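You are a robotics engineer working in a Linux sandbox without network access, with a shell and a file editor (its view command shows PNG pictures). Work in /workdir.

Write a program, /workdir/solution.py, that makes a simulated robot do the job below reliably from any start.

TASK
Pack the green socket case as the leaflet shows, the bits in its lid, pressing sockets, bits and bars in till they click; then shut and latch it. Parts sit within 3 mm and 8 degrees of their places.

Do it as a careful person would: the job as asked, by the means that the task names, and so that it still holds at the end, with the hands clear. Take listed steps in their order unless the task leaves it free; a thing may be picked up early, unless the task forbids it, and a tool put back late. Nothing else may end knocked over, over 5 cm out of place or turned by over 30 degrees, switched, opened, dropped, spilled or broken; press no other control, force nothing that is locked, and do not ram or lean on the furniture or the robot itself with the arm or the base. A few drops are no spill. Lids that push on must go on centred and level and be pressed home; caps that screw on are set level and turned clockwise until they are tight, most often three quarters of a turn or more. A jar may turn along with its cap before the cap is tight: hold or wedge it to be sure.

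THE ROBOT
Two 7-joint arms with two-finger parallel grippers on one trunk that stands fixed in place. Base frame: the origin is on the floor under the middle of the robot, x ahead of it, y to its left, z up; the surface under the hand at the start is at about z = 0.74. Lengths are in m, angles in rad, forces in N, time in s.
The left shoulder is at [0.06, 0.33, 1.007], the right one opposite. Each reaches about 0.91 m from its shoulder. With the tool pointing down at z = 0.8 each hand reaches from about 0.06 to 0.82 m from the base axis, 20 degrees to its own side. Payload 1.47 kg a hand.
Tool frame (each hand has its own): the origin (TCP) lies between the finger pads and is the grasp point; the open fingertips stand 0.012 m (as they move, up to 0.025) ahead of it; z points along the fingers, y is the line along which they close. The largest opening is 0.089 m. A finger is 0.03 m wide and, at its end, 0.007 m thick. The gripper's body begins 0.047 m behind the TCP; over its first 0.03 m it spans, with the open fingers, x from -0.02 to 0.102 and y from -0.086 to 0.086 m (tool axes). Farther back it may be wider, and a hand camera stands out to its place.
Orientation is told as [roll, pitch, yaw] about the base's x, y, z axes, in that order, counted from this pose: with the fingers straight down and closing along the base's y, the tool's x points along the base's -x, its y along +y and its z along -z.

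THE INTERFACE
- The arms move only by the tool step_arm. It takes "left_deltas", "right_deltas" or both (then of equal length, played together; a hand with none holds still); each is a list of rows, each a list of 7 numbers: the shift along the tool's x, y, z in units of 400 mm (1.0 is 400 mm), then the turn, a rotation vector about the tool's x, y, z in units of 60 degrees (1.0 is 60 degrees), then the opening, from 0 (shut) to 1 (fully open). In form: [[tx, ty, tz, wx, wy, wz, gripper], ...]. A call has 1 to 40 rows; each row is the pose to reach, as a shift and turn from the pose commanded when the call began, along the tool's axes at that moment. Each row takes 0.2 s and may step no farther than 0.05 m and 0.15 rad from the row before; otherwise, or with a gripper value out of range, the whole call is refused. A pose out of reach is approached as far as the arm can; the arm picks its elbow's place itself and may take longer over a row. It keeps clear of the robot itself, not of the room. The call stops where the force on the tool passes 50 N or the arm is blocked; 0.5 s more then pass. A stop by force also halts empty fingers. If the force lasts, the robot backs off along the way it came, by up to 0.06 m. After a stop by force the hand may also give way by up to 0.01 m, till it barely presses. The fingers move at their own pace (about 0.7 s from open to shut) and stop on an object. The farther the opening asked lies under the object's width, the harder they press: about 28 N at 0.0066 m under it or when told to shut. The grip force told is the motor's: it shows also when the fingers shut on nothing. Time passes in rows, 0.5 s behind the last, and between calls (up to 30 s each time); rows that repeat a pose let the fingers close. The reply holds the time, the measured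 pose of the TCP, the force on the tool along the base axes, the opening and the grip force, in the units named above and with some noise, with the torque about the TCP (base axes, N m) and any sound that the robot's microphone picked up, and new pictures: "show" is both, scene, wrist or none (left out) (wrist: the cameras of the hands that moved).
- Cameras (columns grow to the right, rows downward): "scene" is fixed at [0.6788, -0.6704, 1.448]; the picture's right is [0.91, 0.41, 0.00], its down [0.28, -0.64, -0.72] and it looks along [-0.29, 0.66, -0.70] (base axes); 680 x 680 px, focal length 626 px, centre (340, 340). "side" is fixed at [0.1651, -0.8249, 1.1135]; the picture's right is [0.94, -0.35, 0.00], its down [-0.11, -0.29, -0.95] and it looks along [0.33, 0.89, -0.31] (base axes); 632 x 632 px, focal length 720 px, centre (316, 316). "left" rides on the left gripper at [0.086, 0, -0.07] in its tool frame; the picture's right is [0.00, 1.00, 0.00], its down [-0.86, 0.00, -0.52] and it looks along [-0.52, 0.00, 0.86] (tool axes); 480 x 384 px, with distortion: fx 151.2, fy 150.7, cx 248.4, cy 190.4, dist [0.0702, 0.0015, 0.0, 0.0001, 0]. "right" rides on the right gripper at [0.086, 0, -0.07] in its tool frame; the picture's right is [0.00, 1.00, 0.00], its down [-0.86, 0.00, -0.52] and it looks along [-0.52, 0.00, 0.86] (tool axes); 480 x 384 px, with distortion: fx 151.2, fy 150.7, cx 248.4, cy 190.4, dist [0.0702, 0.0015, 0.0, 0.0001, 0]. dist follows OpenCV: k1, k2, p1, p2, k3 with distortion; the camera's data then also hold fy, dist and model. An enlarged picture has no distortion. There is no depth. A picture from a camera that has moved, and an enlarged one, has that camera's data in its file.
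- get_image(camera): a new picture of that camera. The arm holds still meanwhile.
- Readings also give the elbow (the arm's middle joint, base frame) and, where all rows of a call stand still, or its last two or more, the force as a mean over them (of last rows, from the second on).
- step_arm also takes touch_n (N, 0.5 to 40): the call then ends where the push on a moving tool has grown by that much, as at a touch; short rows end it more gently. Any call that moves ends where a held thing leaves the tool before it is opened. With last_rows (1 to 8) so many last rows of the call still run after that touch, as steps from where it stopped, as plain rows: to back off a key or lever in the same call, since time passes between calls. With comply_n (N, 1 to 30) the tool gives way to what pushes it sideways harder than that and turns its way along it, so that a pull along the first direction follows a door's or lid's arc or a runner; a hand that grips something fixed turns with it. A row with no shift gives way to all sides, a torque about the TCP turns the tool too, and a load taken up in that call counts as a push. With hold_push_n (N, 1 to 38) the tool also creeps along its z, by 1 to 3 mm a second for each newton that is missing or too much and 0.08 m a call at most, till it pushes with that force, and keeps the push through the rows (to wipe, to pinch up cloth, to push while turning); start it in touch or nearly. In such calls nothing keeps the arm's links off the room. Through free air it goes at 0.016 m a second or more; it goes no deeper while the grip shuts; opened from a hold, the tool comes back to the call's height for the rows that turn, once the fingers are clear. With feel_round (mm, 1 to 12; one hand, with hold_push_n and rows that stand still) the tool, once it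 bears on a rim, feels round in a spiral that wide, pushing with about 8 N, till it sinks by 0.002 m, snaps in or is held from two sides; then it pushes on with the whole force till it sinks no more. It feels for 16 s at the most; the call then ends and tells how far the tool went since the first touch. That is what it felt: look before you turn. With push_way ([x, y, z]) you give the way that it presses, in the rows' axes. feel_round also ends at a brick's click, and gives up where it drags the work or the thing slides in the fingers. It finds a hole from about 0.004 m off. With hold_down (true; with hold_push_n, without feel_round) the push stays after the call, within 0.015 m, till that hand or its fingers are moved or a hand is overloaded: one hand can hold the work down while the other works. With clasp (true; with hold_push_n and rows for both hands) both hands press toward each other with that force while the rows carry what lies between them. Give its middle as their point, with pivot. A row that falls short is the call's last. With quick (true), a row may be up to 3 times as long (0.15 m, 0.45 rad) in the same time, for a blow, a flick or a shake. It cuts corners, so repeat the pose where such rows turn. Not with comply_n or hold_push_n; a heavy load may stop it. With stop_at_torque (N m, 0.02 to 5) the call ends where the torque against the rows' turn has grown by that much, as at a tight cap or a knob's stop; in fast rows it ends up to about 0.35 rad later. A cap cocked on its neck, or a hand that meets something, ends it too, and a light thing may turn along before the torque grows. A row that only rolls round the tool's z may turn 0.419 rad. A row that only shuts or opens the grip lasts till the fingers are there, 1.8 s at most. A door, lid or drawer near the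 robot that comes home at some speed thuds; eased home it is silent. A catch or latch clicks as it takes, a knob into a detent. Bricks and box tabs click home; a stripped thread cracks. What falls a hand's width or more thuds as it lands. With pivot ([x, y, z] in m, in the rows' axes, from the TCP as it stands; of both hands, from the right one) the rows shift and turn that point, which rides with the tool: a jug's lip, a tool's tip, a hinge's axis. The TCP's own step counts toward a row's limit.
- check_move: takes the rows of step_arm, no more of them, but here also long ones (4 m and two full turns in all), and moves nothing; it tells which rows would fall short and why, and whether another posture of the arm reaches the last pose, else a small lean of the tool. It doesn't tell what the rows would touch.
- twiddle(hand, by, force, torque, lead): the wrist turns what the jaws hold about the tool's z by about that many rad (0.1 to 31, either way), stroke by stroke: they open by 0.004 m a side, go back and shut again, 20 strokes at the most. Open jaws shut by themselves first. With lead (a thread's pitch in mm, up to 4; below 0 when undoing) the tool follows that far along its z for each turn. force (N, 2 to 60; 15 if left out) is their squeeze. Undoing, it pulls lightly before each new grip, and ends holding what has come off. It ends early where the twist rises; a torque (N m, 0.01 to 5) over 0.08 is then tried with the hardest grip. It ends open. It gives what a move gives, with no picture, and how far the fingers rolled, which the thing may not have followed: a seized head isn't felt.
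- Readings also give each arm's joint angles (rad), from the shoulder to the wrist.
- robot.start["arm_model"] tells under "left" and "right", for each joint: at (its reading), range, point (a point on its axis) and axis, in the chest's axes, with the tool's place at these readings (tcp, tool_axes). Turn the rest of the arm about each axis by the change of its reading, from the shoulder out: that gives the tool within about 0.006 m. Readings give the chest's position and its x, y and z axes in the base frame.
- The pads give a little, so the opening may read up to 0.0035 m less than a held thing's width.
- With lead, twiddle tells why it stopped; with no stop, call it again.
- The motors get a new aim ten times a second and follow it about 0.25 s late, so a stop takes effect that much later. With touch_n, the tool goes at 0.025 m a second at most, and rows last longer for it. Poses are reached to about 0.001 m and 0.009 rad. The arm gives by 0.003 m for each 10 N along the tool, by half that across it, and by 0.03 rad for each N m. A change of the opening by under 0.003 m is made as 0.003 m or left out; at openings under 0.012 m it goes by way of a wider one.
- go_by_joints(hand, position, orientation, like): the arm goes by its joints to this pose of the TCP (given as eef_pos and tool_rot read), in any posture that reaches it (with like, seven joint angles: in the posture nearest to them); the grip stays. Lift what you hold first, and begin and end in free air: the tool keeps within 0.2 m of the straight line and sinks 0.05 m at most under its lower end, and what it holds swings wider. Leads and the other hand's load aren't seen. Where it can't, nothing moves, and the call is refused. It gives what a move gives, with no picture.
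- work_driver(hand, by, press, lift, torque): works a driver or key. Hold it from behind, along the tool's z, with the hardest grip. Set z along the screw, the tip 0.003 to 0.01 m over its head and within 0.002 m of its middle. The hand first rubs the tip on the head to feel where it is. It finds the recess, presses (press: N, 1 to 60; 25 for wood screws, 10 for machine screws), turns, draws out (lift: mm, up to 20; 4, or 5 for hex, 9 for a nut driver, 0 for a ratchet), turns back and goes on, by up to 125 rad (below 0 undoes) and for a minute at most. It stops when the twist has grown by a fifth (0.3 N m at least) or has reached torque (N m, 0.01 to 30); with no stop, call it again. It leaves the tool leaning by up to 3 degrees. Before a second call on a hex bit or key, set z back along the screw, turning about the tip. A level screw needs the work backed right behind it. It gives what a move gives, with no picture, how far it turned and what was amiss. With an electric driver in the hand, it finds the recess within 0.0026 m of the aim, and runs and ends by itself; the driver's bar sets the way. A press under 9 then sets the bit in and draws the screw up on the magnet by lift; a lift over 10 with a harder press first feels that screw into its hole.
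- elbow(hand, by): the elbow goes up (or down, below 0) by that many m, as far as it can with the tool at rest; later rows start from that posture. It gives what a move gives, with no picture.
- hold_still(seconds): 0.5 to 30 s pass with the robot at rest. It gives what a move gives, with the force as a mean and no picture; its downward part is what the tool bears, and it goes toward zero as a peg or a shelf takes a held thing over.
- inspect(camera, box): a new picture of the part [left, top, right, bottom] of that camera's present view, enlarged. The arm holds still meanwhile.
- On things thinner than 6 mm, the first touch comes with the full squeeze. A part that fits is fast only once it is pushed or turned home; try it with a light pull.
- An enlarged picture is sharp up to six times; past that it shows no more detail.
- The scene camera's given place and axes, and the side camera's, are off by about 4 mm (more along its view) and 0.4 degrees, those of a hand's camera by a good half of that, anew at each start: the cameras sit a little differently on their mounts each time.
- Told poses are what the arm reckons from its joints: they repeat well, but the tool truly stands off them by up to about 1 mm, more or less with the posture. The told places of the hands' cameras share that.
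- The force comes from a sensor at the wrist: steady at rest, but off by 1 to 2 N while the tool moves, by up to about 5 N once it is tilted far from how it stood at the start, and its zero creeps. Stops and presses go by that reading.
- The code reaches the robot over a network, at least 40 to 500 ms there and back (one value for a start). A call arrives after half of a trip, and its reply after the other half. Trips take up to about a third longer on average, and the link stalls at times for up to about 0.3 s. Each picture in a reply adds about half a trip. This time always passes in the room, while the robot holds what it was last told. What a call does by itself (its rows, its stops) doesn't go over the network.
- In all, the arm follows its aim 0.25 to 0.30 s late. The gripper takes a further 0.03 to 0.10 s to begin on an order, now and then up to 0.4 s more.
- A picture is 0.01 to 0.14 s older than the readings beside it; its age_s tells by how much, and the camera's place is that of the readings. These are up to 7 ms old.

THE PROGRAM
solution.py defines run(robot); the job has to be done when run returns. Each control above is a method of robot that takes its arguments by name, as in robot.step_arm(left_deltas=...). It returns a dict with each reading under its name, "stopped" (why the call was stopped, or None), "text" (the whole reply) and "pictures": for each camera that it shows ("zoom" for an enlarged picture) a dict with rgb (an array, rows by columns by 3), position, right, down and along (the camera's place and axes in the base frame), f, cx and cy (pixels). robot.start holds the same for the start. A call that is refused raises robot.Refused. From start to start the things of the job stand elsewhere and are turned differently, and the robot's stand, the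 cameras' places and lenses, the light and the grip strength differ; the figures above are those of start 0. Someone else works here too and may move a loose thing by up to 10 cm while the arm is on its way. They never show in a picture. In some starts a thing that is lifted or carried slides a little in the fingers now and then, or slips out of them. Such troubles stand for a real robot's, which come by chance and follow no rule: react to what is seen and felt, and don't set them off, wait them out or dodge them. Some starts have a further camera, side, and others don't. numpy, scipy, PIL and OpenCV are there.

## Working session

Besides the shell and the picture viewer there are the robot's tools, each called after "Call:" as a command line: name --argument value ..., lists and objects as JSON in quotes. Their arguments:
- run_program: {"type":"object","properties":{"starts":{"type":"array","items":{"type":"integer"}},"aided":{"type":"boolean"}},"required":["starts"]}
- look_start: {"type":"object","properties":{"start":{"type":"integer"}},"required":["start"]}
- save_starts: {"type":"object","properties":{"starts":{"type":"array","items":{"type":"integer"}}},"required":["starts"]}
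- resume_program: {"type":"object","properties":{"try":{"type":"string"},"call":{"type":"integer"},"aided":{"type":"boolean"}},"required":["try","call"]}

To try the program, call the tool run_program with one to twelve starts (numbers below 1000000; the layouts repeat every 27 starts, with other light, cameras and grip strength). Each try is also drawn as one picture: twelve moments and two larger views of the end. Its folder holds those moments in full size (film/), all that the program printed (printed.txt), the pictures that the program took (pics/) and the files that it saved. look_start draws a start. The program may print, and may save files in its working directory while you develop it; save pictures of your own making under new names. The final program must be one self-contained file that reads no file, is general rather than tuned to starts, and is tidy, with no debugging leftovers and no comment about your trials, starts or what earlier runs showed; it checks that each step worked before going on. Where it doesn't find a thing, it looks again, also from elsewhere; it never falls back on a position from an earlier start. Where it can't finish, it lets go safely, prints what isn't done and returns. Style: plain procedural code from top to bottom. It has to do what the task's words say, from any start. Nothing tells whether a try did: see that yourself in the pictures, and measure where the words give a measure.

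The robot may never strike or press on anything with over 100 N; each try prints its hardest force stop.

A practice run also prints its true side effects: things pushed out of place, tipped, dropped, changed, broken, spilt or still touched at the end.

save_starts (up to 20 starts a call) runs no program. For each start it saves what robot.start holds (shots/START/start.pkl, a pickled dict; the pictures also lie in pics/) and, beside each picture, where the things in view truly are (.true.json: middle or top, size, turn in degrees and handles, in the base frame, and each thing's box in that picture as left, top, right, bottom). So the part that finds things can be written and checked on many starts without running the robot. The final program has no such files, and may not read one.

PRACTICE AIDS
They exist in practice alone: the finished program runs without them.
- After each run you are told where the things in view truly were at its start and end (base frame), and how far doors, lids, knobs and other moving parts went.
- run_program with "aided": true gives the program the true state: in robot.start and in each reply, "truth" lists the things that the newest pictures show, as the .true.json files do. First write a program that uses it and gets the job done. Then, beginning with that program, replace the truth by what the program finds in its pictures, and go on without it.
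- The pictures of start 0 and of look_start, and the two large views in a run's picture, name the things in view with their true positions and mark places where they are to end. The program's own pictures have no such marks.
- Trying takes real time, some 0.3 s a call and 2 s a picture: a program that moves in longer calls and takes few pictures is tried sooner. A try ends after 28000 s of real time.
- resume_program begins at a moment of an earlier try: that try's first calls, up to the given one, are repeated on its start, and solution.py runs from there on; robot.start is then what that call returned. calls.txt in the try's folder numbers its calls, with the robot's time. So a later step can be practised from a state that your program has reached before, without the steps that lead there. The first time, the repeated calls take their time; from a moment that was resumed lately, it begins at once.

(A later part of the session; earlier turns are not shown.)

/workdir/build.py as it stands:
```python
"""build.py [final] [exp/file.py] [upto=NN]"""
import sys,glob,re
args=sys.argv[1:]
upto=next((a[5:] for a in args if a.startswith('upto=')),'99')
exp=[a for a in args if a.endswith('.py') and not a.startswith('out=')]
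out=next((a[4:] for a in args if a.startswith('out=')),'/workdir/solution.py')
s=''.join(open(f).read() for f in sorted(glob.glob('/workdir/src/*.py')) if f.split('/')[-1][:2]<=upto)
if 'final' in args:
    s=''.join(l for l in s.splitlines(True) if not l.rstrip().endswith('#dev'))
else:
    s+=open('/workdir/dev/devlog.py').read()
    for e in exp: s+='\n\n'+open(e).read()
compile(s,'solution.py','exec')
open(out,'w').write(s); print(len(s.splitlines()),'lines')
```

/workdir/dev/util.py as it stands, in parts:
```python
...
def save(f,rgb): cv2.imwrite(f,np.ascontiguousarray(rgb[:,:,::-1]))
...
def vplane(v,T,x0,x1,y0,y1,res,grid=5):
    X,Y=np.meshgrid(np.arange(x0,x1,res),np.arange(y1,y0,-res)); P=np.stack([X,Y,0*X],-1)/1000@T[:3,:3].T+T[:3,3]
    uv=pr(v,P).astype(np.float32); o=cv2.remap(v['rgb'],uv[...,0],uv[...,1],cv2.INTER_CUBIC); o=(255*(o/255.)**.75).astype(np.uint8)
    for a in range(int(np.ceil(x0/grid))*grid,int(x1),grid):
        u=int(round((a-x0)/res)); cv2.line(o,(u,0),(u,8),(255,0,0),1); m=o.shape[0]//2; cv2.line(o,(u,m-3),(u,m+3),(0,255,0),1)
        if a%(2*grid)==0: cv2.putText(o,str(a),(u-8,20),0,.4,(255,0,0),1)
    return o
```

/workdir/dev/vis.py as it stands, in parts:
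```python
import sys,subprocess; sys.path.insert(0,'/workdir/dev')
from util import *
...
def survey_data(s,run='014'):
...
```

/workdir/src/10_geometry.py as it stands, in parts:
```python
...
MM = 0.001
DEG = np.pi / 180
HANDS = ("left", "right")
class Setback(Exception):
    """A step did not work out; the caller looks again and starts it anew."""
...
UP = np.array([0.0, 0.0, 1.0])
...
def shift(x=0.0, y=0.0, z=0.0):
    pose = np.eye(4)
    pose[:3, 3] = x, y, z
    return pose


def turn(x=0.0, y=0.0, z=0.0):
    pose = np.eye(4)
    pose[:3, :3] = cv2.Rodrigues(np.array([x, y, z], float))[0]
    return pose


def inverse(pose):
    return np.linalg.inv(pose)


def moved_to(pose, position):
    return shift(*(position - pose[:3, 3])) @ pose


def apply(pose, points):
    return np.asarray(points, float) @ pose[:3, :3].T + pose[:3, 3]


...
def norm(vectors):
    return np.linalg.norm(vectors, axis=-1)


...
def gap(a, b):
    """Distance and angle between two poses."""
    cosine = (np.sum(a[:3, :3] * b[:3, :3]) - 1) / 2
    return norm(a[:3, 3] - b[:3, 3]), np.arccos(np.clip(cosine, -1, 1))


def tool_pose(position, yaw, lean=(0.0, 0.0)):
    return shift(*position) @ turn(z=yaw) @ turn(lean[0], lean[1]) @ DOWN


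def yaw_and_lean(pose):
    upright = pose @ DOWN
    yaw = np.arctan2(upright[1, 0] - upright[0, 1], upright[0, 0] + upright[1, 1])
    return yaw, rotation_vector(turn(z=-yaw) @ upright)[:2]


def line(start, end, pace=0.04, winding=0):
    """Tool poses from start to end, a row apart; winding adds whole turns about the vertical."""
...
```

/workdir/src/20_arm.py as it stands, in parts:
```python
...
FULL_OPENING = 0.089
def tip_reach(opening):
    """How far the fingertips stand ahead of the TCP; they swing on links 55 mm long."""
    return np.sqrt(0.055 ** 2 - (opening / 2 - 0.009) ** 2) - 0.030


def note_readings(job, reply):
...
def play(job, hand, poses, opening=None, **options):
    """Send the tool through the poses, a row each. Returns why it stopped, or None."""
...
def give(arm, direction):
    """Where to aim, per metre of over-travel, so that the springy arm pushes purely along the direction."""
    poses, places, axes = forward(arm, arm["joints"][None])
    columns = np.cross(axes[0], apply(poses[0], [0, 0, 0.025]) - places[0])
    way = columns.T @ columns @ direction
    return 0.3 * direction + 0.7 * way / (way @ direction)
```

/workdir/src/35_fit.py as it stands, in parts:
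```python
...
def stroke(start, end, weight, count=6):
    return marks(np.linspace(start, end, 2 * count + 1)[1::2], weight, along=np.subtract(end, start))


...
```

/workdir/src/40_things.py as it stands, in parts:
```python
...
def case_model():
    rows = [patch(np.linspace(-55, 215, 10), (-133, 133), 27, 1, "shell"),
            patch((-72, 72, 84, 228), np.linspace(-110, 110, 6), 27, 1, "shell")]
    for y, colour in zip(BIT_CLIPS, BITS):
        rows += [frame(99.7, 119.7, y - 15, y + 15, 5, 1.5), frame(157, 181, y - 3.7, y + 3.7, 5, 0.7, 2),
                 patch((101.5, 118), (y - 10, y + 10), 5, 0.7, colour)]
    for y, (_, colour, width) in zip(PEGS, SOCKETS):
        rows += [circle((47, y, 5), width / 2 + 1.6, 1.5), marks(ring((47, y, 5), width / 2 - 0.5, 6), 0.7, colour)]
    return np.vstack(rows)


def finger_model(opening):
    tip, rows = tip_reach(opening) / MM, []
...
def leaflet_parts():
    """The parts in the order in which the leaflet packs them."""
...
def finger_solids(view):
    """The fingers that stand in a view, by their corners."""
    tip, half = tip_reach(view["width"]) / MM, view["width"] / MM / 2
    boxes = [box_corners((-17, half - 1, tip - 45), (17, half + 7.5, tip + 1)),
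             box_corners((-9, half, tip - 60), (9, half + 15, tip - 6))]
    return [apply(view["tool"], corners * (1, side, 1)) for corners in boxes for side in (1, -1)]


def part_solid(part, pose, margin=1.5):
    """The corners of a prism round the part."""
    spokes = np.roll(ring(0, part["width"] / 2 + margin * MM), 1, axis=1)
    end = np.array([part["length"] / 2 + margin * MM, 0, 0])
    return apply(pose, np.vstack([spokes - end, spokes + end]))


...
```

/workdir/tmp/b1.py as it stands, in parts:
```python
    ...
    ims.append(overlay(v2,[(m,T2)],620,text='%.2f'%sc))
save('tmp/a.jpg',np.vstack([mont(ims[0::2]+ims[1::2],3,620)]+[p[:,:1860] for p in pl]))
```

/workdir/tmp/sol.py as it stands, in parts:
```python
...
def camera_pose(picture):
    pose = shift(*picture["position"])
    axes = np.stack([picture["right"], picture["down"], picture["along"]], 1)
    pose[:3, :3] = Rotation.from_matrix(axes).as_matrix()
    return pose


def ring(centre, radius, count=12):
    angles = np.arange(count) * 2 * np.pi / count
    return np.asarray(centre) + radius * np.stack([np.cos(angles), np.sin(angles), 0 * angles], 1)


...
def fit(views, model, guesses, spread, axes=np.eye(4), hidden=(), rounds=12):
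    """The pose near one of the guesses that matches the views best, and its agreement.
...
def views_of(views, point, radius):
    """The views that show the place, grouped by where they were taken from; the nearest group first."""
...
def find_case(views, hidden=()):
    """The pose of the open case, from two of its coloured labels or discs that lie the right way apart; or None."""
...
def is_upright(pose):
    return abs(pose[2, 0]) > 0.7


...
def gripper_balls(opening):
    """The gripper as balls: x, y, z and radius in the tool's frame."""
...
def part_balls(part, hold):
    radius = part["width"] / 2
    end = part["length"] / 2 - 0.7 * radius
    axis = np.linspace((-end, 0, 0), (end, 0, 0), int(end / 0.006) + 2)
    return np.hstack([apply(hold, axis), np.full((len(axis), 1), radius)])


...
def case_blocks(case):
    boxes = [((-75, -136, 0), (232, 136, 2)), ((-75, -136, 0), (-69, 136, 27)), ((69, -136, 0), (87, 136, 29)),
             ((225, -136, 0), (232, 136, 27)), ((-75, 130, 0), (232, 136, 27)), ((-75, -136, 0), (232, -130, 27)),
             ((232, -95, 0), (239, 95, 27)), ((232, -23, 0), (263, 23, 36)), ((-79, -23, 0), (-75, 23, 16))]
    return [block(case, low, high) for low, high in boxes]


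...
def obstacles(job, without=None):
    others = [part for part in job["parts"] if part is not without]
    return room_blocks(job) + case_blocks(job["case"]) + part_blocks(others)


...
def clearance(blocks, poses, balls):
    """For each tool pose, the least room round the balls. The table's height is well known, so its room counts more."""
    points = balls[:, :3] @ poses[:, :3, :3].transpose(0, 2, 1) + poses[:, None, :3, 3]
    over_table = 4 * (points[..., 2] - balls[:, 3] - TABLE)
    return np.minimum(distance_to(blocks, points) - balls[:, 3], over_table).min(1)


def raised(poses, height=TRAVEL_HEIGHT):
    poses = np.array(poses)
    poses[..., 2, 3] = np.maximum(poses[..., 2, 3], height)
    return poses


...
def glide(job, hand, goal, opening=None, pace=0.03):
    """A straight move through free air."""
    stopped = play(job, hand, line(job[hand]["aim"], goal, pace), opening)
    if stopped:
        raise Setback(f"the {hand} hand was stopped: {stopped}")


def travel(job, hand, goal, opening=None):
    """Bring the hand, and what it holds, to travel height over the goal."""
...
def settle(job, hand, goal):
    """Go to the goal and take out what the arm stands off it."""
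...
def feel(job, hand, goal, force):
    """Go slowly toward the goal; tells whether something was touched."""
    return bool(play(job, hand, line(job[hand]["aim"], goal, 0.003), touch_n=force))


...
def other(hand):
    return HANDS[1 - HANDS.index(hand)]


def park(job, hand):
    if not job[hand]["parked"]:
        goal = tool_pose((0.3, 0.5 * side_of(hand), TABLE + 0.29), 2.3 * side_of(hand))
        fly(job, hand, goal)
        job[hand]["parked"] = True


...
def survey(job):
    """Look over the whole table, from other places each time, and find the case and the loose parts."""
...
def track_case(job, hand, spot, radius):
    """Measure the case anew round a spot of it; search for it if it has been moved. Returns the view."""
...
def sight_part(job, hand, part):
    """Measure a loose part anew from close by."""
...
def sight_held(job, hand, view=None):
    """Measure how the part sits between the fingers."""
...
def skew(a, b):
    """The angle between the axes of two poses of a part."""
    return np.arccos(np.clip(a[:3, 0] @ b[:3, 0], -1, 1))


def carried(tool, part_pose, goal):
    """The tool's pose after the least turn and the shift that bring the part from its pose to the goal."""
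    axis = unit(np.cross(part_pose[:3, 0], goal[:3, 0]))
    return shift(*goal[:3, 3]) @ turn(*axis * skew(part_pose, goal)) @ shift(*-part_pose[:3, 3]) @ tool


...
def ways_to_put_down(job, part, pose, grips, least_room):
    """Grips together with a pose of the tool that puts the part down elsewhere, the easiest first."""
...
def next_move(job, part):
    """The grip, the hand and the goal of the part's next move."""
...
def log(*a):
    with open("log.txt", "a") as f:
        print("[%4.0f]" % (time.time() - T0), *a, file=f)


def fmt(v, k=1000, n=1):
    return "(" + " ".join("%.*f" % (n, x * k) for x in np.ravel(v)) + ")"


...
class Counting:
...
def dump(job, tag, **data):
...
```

```bash
cd /workdir && cat > tmp/r2.py <<'E'
import sys; sys.path.insert(0,'/workdir/dev')
from vis import *
sol.log=lambda *a:None
d=survey_data(2); V=d['views']; C=find_case(V); p=apply(C,(-.02,0,0)); g=views_of(V,p,.1)[0]
C,sc=fit(g,case_model(),[C]*4,(1,1,1,.2,.2,.3)); print(sc,apply(inverse(C),g[0]['camera'][:3,3]))
o=np.max([vplane(v,C@shift(z=.005)@turn(z=-np.pi/2),-135,135,-70,20,270/1890) for v in g if v['rgb'] is not None],0)
for x in range(-65,20,5): cv2.putText(o,str(x),(0,int((20-x)*7)+4),0,.4,(255,255,0),1); [cv2.line(o,(u,int((20-x)*7)),(u+8,int((20-x)*7)),(0,255,0)) for u in range(40,1890,200)]
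save('tmp/a.jpg',o)
E
timeout 200 python3 tmp/r2.py
```

```text
0.8567337132650923 [0.04 0.03 0.36]
```

View /workdir/tmp/a.jpg

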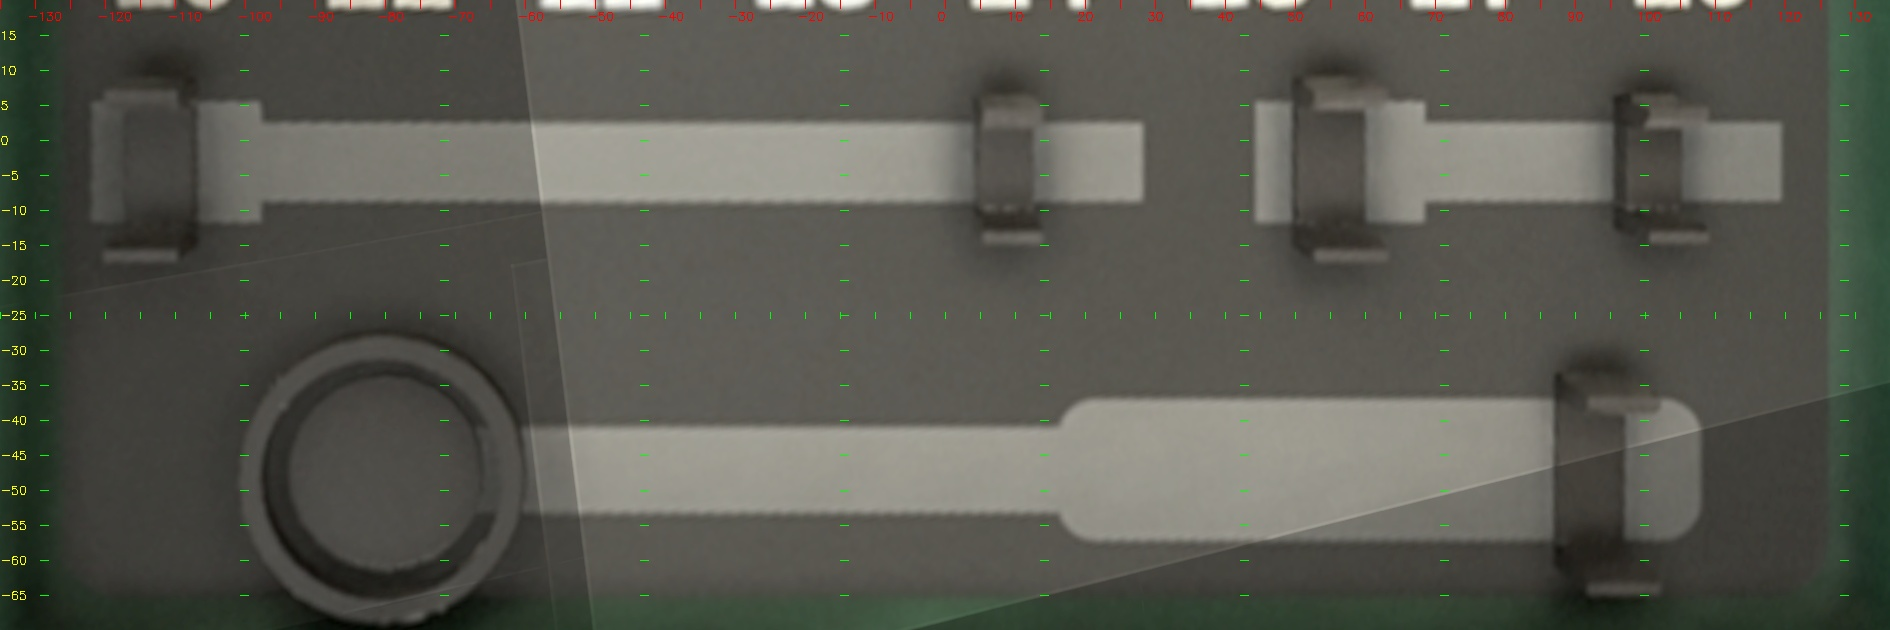

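```bash
cd /workdir && python3 - <<'E'
p='src/40_things.py'; s=open(p).read()
s=s.replace('''width / 2 - 0.5, 6), 0.7, colour)]
''','''width / 2 - 0.5, 6), 0.7, colour)]
    for x, half, y0, y1 in [(-3, 5.7, 95, 5), (-3, 5.7, -70, -90), (-47, 6.2, 55, -15), (-47, 10.2, -23, -80)]:
        rows += [stroke((x + side, y0, 5), (x + side, y1, 5), 0.5) for side in (half, -half)]
    rows += [stroke((x - 4, y, 5), (x + 4, y, 5), 0.3, 2) for x, y in [(-3, -28.2), (-3, -44.3), (-3, -119.6), (-47, -108.1)]]
''')
open(p,'w').write(s)
E
cat > src/70_handling.py <<'E'


# ---------------------------------------------------------------- taking parts up and putting them down

def rise(job, hand, opening=None):
    glide(job, hand, raised(job[hand]["aim"]), opening, 0.015)


def ease_off(job, hand):
    """Take the push off without moving the tool."""
    arm = job[hand]
    play(job, hand, line(arm["aim"], moved_to(arm["aim"], arm["pose"][:3, 3]), 0.02))


def release(job, hand, margin):
    arm = job[hand]
    play(job, hand, [arm["aim"]], arm["width"] + 2 * margin)
    arm["part"] = None


def slide_clear(job, hand):
    """Draw the held part out from under the latch flap, if it lies there."""
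    arm = job[hand]
    ways = np.array([shift(*way) @ arm["aim"] for far in (0, 0.008, 0.016, 0.024, 0.032) for way in ring(0, far, 8)])
    free = clearance(case_blocks(job["case"])[1:], shift(z=0.004) @ ways, part_balls(arm["part"], arm["hold"])) > -0.003
    free &= clearance(obstacles(job, arm["part"]), ways, gripper_balls(arm["width"])) > 0
    if free.argmax() > 0:
        feel(job, hand, shift(z=0.001) @ ways[free.argmax()], 6)


def take(job, part, way):
    """Grip the part and lift it. Returns False if it lies otherwise than the way supposed."""
    hand = way["hand"]
    arm, supposed = job[hand], part["pose"]
    park(job, other(hand))
    part["failed grips"].append(way["tool"])
    travel(job, hand, way["tool"], way["opening"])
    sight_part(job, hand, part)
    if gap(supposed, part["pose"])[0] > 0.005 or skew(supposed, part["pose"]) > 10 * DEG:
        part["failed grips"].pop()
        return False
    tool = carried(way["tool"], supposed, part["pose"])
    settle(job, hand, shift(z=0.016 if is_upright(supposed) and not way["tips"] else 0.03) @ tool)
    if feel(job, hand, tool, 5) and arm["pose"][2, 3] > tool[2, 3] + 0.002:
        job["stale"] = True
        raise Setback(f"the fingers met something over the {part['name']}")
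    play(job, hand, [arm["aim"]], 0)
    if abs(arm["width"] - way["width"]) > 0.005:
        play(job, hand, [arm["aim"]], way["opening"])
        raise Setback(f"the fingers did not close on the {part['name']}")
    arm["part"], arm["hold"] = part, inverse(moved_to(tool, arm["pose"][:3, 3])) @ part["pose"]
    arm["hold"][1, 3] = 0
    part["pose"] = None
    slide_clear(job, hand)
    part["failed grips"].pop()
    rise(job, hand)
    return True


def put_down(job, hand, way):
    """Set the held part on the table."""
    arm = job[hand]
    part = arm["part"]
    travel(job, hand, way["goal"])
    sight_held(job, hand)
    tool = carried(way["goal"], way["goal"] @ arm["hold"], way["rest"])
    glide(job, hand, shift(z=0.03) @ tool, pace=0.015)
    feel(job, hand, shift(z=-0.003) @ tool, 3)
    log("put down at", fmt(arm["pose"][2, 3] - tool[2, 3]))  #dev
    if arm["pose"][2, 3] > tool[2, 3] + 0.006:
        job["stale"] = True
        raise Setback("something lies where the part was to be put down")
    release(job, hand, (way["opening"] - way["width"]) / 2)
    part["pose"] = way["rest"]
    rise(job, hand)


def free_hand(job, hand):
    """After a setback: lift the hand, and put down what it still holds."""
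    arm = job[hand]
    play(job, hand, line(arm["aim"], raised(arm["aim"]), 0.015))
    part, tried = arm["part"], []
    if part and arm["width"] > 0.006:
        grip = {"hand": hand, "tool": arm["aim"], "width": arm["width"], "opening": arm["width"] + 0.01,
                "tips": False, "cost": 0}
        for way in ways_to_put_down(job, part, arm["aim"] @ arm["hold"], [grip], 0):
            spot = way["rest"][:3, 3]
            if len(tried) < 4 and all(norm((spot - before)[:2]) > 0.04 for before in [grip["tool"][:3, 3], *tried]):
                tried.append(spot)
                try:
                    return put_down(job, hand, way)
                except Setback:
                    play(job, hand, line(arm["aim"], raised(arm["aim"]), 0.015))
        feel(job, hand, shift(z=-0.09) @ arm["aim"], 3)
        release(job, hand, 0.005)
        play(job, hand, line(arm["aim"], raised(arm["aim"]), 0.015))
    arm["part"] = None
E
cat > src/75_seating.py <<'E'


# ---------------------------------------------------------------- seating parts in the case

def heard_click(job):
    return "heard: snap" in job["heard"] or "heard: click" in job["heard"]


def push_step(arm, direction, distance):
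    """The aim that pushes a little harder along the direction and lets sideways force off."""
    sideways = arm["force"] - direction * (arm["force"] @ direction)
    way = give(arm, direction) if -arm["force"] @ direction > 3 else direction
    return shift(*(distance * way + 0.15 * MM * sideways)) @ arm["aim"]


def press_down(job, hand, most, lowest):
    """Press from a touch till there is a click, the force is reached or the tool has sunk to that height."""
    arm = job[hand]
    clicked = heard_click(job)
    for _ in range(16):
        if clicked or arm["force"][2] > most or arm["pose"][2, 3] < lowest:
            break
        stopped = play(job, hand, [push_step(arm, -UP, 0.004 if arm["force"][2] < 12 else 0.0025)])
        clicked = heard_click(job)
        if stopped:
            break
    ease_off(job, hand)
    return clicked


def seat_spot(part):
    return part["seat"][:3, 3] * (1, 1, 0)


def sight_seated(job, hand, part):
    """Measure a part that has been laid into its seat; tells how far off it is and how askew."""
    view = track_case(job, hand, seat_spot(part), part["length"] / 2 + 0.05)
    seat = job["case"] @ part["seat"]
    hidden = finger_solids(view) + [part_solid(near, near["pose"]) for near in job["parts"] if near["seated"]
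                                    and near is not part and gap(near["pose"], view["camera"])[0] < gap(seat, view["camera"])[0]]
    pose, score = fit([view], part["model"], [seat] * 12, (2, 2, 1, 3, 3, 2), hidden=hidden)
    log("seated", part["name"], fmt((inverse(job["case"]) @ pose - part["seat"])[:3, 3]), "%.1f deg %.2f" % (skew(pose, seat) / DEG, score))  #dev
    dump(job, "seated", view=view, name=part["name"], pose=pose, score=score)  #dev
    return pose, score


def press_home(job, hand, part, yaw):
    """Press the part down with the shut fingertips till it clicks."""
    arm = job[hand]
    end = part["length"] / 2
    for along in {"socket": [0], "bit": [-0.016], "bar": [0, 0.025 - end, end - 0.02]}[part["kind"]]:
        top = apply(job["case"] @ part["seat"], (along, 0, 0)) + UP * (end if part["kind"] == "socket" else part["width"] / 2)
        tool = tool_pose(top + UP * tip_reach(0), yaw)
        glide(job, hand, raised(arm["aim"], tool[2, 3] + 0.014), pace=0.015)
        glide(job, hand, shift(z=0.014) @ tool, pace=0.015)
        play(job, hand, [arm["aim"]], 0)
        touched = feel(job, hand, shift(z=-0.006) @ tool, 4)
        log("press from", fmt(arm["pose"][2, 3] - tool[2, 3]))  #dev
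        if heard_click(job) or (touched and press_down(job, hand, 38, tool[2, 3] - 0.006)):
            return True
    return False


def seat(job, hand, goal):
    """Lay the held part into its seat and press it home."""
    arm = job[hand]
    part = arm["part"]
    in_case = inverse(job["case"]) @ goal
    for _ in range(3):
        travel(job, hand, job["case"] @ in_case)
        track_case(job, hand, seat_spot(part), 0.1)
        if gap(raised(job["case"] @ in_case), arm["pose"])[0] < 0.015:
            break
    for height in (0.016, 0.012 if part["kind"] == "socket" else 0.014):
        if height < 0.016:
            track_case(job, hand, seat_spot(part), 0.06 if part["kind"] in ("socket", "bit") else 0.1)
        sight_held(job, hand)
        goal = job["case"] @ in_case
        aim = job["case"] @ shift(0.5 * MM * (part["kind"] == "bit")) @ part["seat"]
        tool = carried(goal, goal @ arm["hold"], aim)
        arm["aim"] = arm["pose"]
        settle(job, hand, shift(z=height) @ tool)
    feel(job, hand, shift(z=-0.002) @ tool, 3)
    log("contact", part["name"], fmt(job["case"][:3, :3].T @ (arm["pose"] - tool)[:3, 3]))  #dev
    clicked = heard_click(job)
    if part["kind"] == "socket":
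        clicked = press_down(job, hand, 30, tool[2, 3] - 0.002)
    release(job, hand, 0.002 if part["kind"] in ("socket", "ratchet") else 0.003)
    if not clicked and part["kind"] != "ratchet":
        clicked = press_home(job, hand, part, yaw_and_lean(tool)[0])
    rise(job, hand)
    part["seated"], part["pose"] = True, job["case"] @ part["seat"]
    sight_seated(job, hand, part)
    log("=====", part["name"], "clicked", clicked)  #dev
E
cat > src/90_main.py <<'E'


# ---------------------------------------------------------------- the job

def begin(robot):
    start = robot.start
    chest = shift(*start["chest position"])
    chest[:3, :3] = np.transpose(start["chest axes"])
    job = {"robot": robot, "parts": leaflet_parts(), "surveys": 0, "stale": True, "heard": ""}
    for hand in HANDS:
        job[hand] = {"chest": chest, "part": None, "parked": False, "mount_error": np.zeros(3), "mount errors": [],
                     "model": {key: np.array(value, float) for key, value in start["arm_model"][hand].items()}}
    note_readings(job, start)
    for hand in HANDS:
        arm, lens = job[hand], start["pictures"][hand]
        arm.update(aim=arm["pose"], opening=min(arm["width"], FULL_OPENING), lens=lens,
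                   mount=inverse(arm["pose"]) @ camera_pose(lens))
    return job


def pack(job, part):
    """Bring one part into its seat, looking again after each setback."""
    for _ in range(12):
        try:
            if job["stale"] or part["pose"] is None:
                survey(job)
            if part["pose"] is None:
                raise Setback(f"the {part['name']} is not in view")
            way = next_move(job, part)
            log("--- move", part["name"], way["hand"], fmt(yaw_and_lean(way["tool"])[1], 1 / DEG, 0), "cost %.1f" % way["cost"], "seat" if way["rest"] is None else fmt(way["rest"][:3, 3]))  #dev
            if take(job, part, way):
                if way["rest"] is None:
                    return seat(job, way["hand"], way["goal"])
                put_down(job, way["hand"], way)
        except Setback as setback:
            print(f"{part['name']}: {setback}")
            log("!!!!!", setback)  #dev
            for hand in HANDS:
                free_hand(job, hand)


def run(robot):
    robot = Counting(robot)  #dev
    job = begin(robot)
    for part in job["parts"]:
        pack(job, part)
    for hand in HANDS:
        park(job, hand)
E
sed -i 's/for _ in range(12):/for _ in range(7):/' src/90_main.py
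python3 build.py
```

```text
1444 lines
```

Call:
run_program --starts '[0,3,5]'

```text
start 0: the program ran to its end; ended at 1688 s after 1514 calls; force stops 0; side effects: none; picture: runs/016_start0/film.png
truly, at the start (base frame, m): green socket case middle [0.447, 0.04, 0.753], turned -88.0 degrees; large ratchet middle [0.607, -0.206, 0.753], turned -93.0 degrees; ten millimetre socket middle [0.329, 0.154, 0.748], turned 67.0 degrees; eleven millimetre socket middle [0.393, 0.301, 0.749], turned -73.0 degrees; twelve millimetre socket middle [0.674, 0.356, 0.749], turned 118.0 degrees; thirteen millimetre socket middle [0.468, 0.422, 0.75], turned 18.0 degrees; fourteen millimetre socket middle [0.717, 0.12, 0.75], turned -100.0 degrees; fifteen millimetre socket middle [0.544, 0.35, 0.751], turned -51.0 degrees; seventeen millimetre socket middle [0.443, 0.289, 0.752], turned -118.0 degrees; nineteen millimetre socket middle [0.36, 0.247, 0.755], turned 79.0 degrees; red bit socket middle [0.437, -0.341, 0.749], turned 49.0 degrees; orange bit socket middle [0.481, -0.194, 0.749], turned -36.0 degrees; yellow bit socket middle [0.348, -0.167, 0.749], turned 112.0 degrees; green bit socket middle [0.532, -0.361, 0.749], turned 130.0 degrees; blue bit socket middle [0.458, -0.256, 0.749], turned 56.0 degrees; purple bit socket middle [0.375, -0.347, 0.749], turned -4.0 degrees
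truly, at the end (base frame, m): green socket case middle [0.442, 0.043, 0.753], turned -88.0 degrees; large ratchet middle [0.392, 0.253, 0.753], turned -28.0 degrees; ten millimetre socket middle [0.486, 0.154, 0.76], turned -111.0 degrees; eleven millimetre socket middle [0.487, 0.124, 0.76], turned -138.0 degrees; twelve millimetre socket middle [0.488, 0.094, 0.761], turned -65.0 degrees; thirteen millimetre socket middle [0.49, 0.063, 0.76], turned 171.0 degrees; fourteen millimetre socket middle [0.491, 0.032, 0.76], turned 174.0 degrees; fifteen millimetre socket middle [0.492, 0.0, 0.761], turned 112.0 degrees; seventeen millimetre socket middle [0.493, -0.031, 0.761], turned 161.0 degrees; nineteen millimetre socket middle [0.494, -0.063, 0.76], turned 81.0 degrees; red bit socket middle [0.597, 0.154, 0.757], turned 91.0 degrees; orange bit socket middle [0.598, 0.118, 0.757], turned 92.0 degrees; yellow bit socket middle [0.598, 0.083, 0.757], turned 93.0 degrees; green bit socket middle [0.599, 0.048, 0.757], turned 92.0 degrees; blue bit socket middle [0.6, 0.013, 0.757], turned 93.0 degrees; purple bit socket middle [0.602, -0.022, 0.757], turned 92.0 degrees
11 mm socket: the fingers did not close on the 11 mm socket
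11 mm socket: the 11 mm socket is not where it was
12 mm socket: the left hand was stopped: stopped in row 4 (left hand): the held thing left the tool; the commanded pose is now the measured one
12 mm socket: the 12 mm socket is not in view
12 mm socket: the 12 mm socket is not in view
15 mm socket: the left hand was stopped: stopped in row 4 (left hand): the held thing left the tool; the commanded pose is now the measured one
17 mm socket: the right hand was stopped on its way: the arm fell short
ratchet: the case is not where it was
ratchet: the case is not where it was
ratchet: the case is not where it was
ratchet: the case is not where it was
ratchet: the case is not where it was
ratchet: the case is not where it was
ratchet: the case is not where it was

start 3: the program ran to its end; ended at 1436 s after 1344 calls; force stops 1, the hardest at 50 N; side effects: none; picture: runs/016_start3/film.png
truly, at the start (base frame, m): green socket case middle [0.495, 0.105, 0.753], turned -94.0 degrees; large ratchet middle [0.681, -0.173, 0.753], turned -90.0 degrees; ten millimetre socket middle [0.685, 0.358, 0.748], turned 43.0 degrees; eleven millimetre socket middle [0.467, 0.316, 0.749], turned -82.0 degrees; twelve millimetre socket middle [0.776, 0.064, 0.749], turned 19.0 degrees; thirteen millimetre socket middle [0.373, 0.358, 0.75], turned 35.0 degrees; fourteen millimetre socket middle [0.609, 0.354, 0.75], turned 110.0 degrees; fifteen millimetre socket middle [0.793, 0.406, 0.751], turned -144.0 degrees; seventeen millimetre socket middle [0.552, 0.366, 0.752], turned 171.0 degrees; nineteen millimetre socket middle [0.772, 0.256, 0.755], turned 51.0 degrees; red bit socket middle [0.38, 0.134, 0.749], turned -172.0 degrees; orange bit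 socket middle [0.406, -0.182, 0.749], turned -1.0 degrees; yellow bit socket middle [0.539, -0.164, 0.749], turned -32.0 degrees; green bit socket middle [0.537, -0.286, 0.749], turned 127.0 degrees; blue bit socket middle [0.38, 0.067, 0.749], turned -11.0 degrees; purple bit socket middle [0.479, -0.137, 0.749], turned -137.0 degrees
truly, at the end (base frame, m): green socket case middle [0.49, 0.107, 0.753], turned -94.0 degrees; large ratchet middle [0.441, 0.317, 0.753], turned -124.0 degrees; ten millimetre socket middle [0.547, 0.213, 0.76], turned -115.0 degrees; eleven millimetre socket middle [0.544, 0.182, 0.76], turned 97.0 degrees; twelve millimetre socket middle [0.542, 0.152, 0.76], turned -99.0 degrees; thirteen millimetre socket middle [0.54, 0.121, 0.76], turned -91.0 degrees; fourteen millimetre socket middle [0.538, 0.09, 0.76], turned -76.0 degrees; fifteen millimetre socket middle [0.535, 0.059, 0.76], turned 35.0 degrees; seventeen millimetre socket middle [0.533, 0.028, 0.76], turned 47.0 degrees; nineteen millimetre socket middle [0.53, -0.004, 0.761], turned 42.0 degrees; red bit socket middle [0.656, 0.2, 0.757], turned 87.0 degrees; orange bit socket middle [0.652, 0.165, 0.757], turned 85.0 degrees; yellow bit socket middle [0.652, 0.13, 0.757], turned 85.0 degrees; green bit socket middle [0.648, 0.095, 0.757], turned 86.0 degrees; blue bit socket middle [0.646, 0.06, 0.757], turned 85.0 degrees; purple bit socket middle [0.644, 0.025, 0.757], turned 88.0 degrees
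ratchet: the case is not where it was
ratchet: the case is not where it was
ratchet: the case is not where it was
ratchet: the case is not where it was
ratchet: the case is not where it was
ratchet: the case is not where it was
red bit: the case is not where it was
red bit: the case is not where it was

start 5: the program ran to its end; ended at 1506 s after 1382 calls; force stops 0; side effects: none; picture: runs/016_start5/film.png
truly, at the start (base frame, m): green socket case middle [0.381, -0.005, 0.753], turned -92.0 degrees; large ratchet middle [0.585, -0.295, 0.753], turned -87.0 degrees; ten millimetre socket middle [0.262, -0.005, 0.748], turned 80.0 degrees; eleven millimetre socket middle [0.502, 0.332, 0.749], turned -160.0 degrees; twelve millimetre socket middle [0.607, 0.271, 0.749], turned -58.0 degrees; thirteen millimetre socket middle [0.501, 0.275, 0.75], turned -65.0 degrees; fourteen millimetre socket middle [0.704, 0.139, 0.75], turned -88.0 degrees; fifteen millimetre socket middle [0.658, 0.068, 0.751], turned 98.0 degrees; seventeen millimetre socket middle [0.383, 0.319, 0.752], turned 119.0 degrees; nineteen millimetre socket middle [0.437, 0.31, 0.755], turned 10.0 degrees; red bit socket middle [0.314, -0.251, 0.749], turned -111.0 degrees; orange bit socket middle [0.459, -0.178, 0.749], turned -118.0 degrees; yellow bit socket middle [0.38, -0.185, 0.749], turned 101.0 degrees; green bit socket middle [0.443, -0.338, 0.749], turned -83.0 degrees; blue bit socket middle [0.375, -0.434, 0.749], turned -54.0 degrees; purple bit socket middle [0.343, -0.312, 0.749], turned 61.0 degrees
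truly, at the end (base frame, m): green socket case middle [0.377, -0.002, 0.753], turned -92.0 degrees; large ratchet middle [0.346, 0.204, 0.753], turned -151.0 degrees; ten millimetre socket middle [0.428, 0.107, 0.761], turned -134.0 degrees; eleven millimetre socket middle [0.427, 0.076, 0.76], turned -14.0 degrees; twelve millimetre socket middle [0.427, 0.046, 0.76], turned 122.0 degrees; thirteen millimetre socket middle [0.426, 0.015, 0.76], turned 113.0 degrees; fourteen millimetre socket middle [0.425, -0.016, 0.76], turned 91.0 degrees; fifteen millimetre socket middle [0.424, -0.047, 0.76], turned -88.0 degrees; seventeen millimetre socket middle [0.423, -0.078, 0.761], turned -92.0 degrees; nineteen millimetre socket middle [0.422, -0.11, 0.76], turned 9.0 degrees; red bit socket middle [0.537, 0.098, 0.757], turned 89.0 degrees; orange bit socket middle [0.536, 0.063, 0.757], turned 89.0 degrees; yellow bit socket middle [0.535, 0.028, 0.757], turned 90.0 degrees; green bit socket middle [0.534, -0.007, 0.757], turned 89.0 degrees; blue bit socket middle [0.533, -0.042, 0.757], turned 90.0 degrees; purple bit socket middle [0.532, -0.076, 0.757], turned 89.0 degrees
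19 mm socket: the fingers did not close on the 19 mm socket
19 mm socket: the 19 mm socket is not where it was
long bar: the long bar is not where it was
ratchet: the case is not where it was
ratchet: the case is not where it was
ratchet: the case is not where it was
ratchet: the case is not where it was
ratchet: the case is not where it was
ratchet: the case is not where it was
ratchet: the case is not where it was
```

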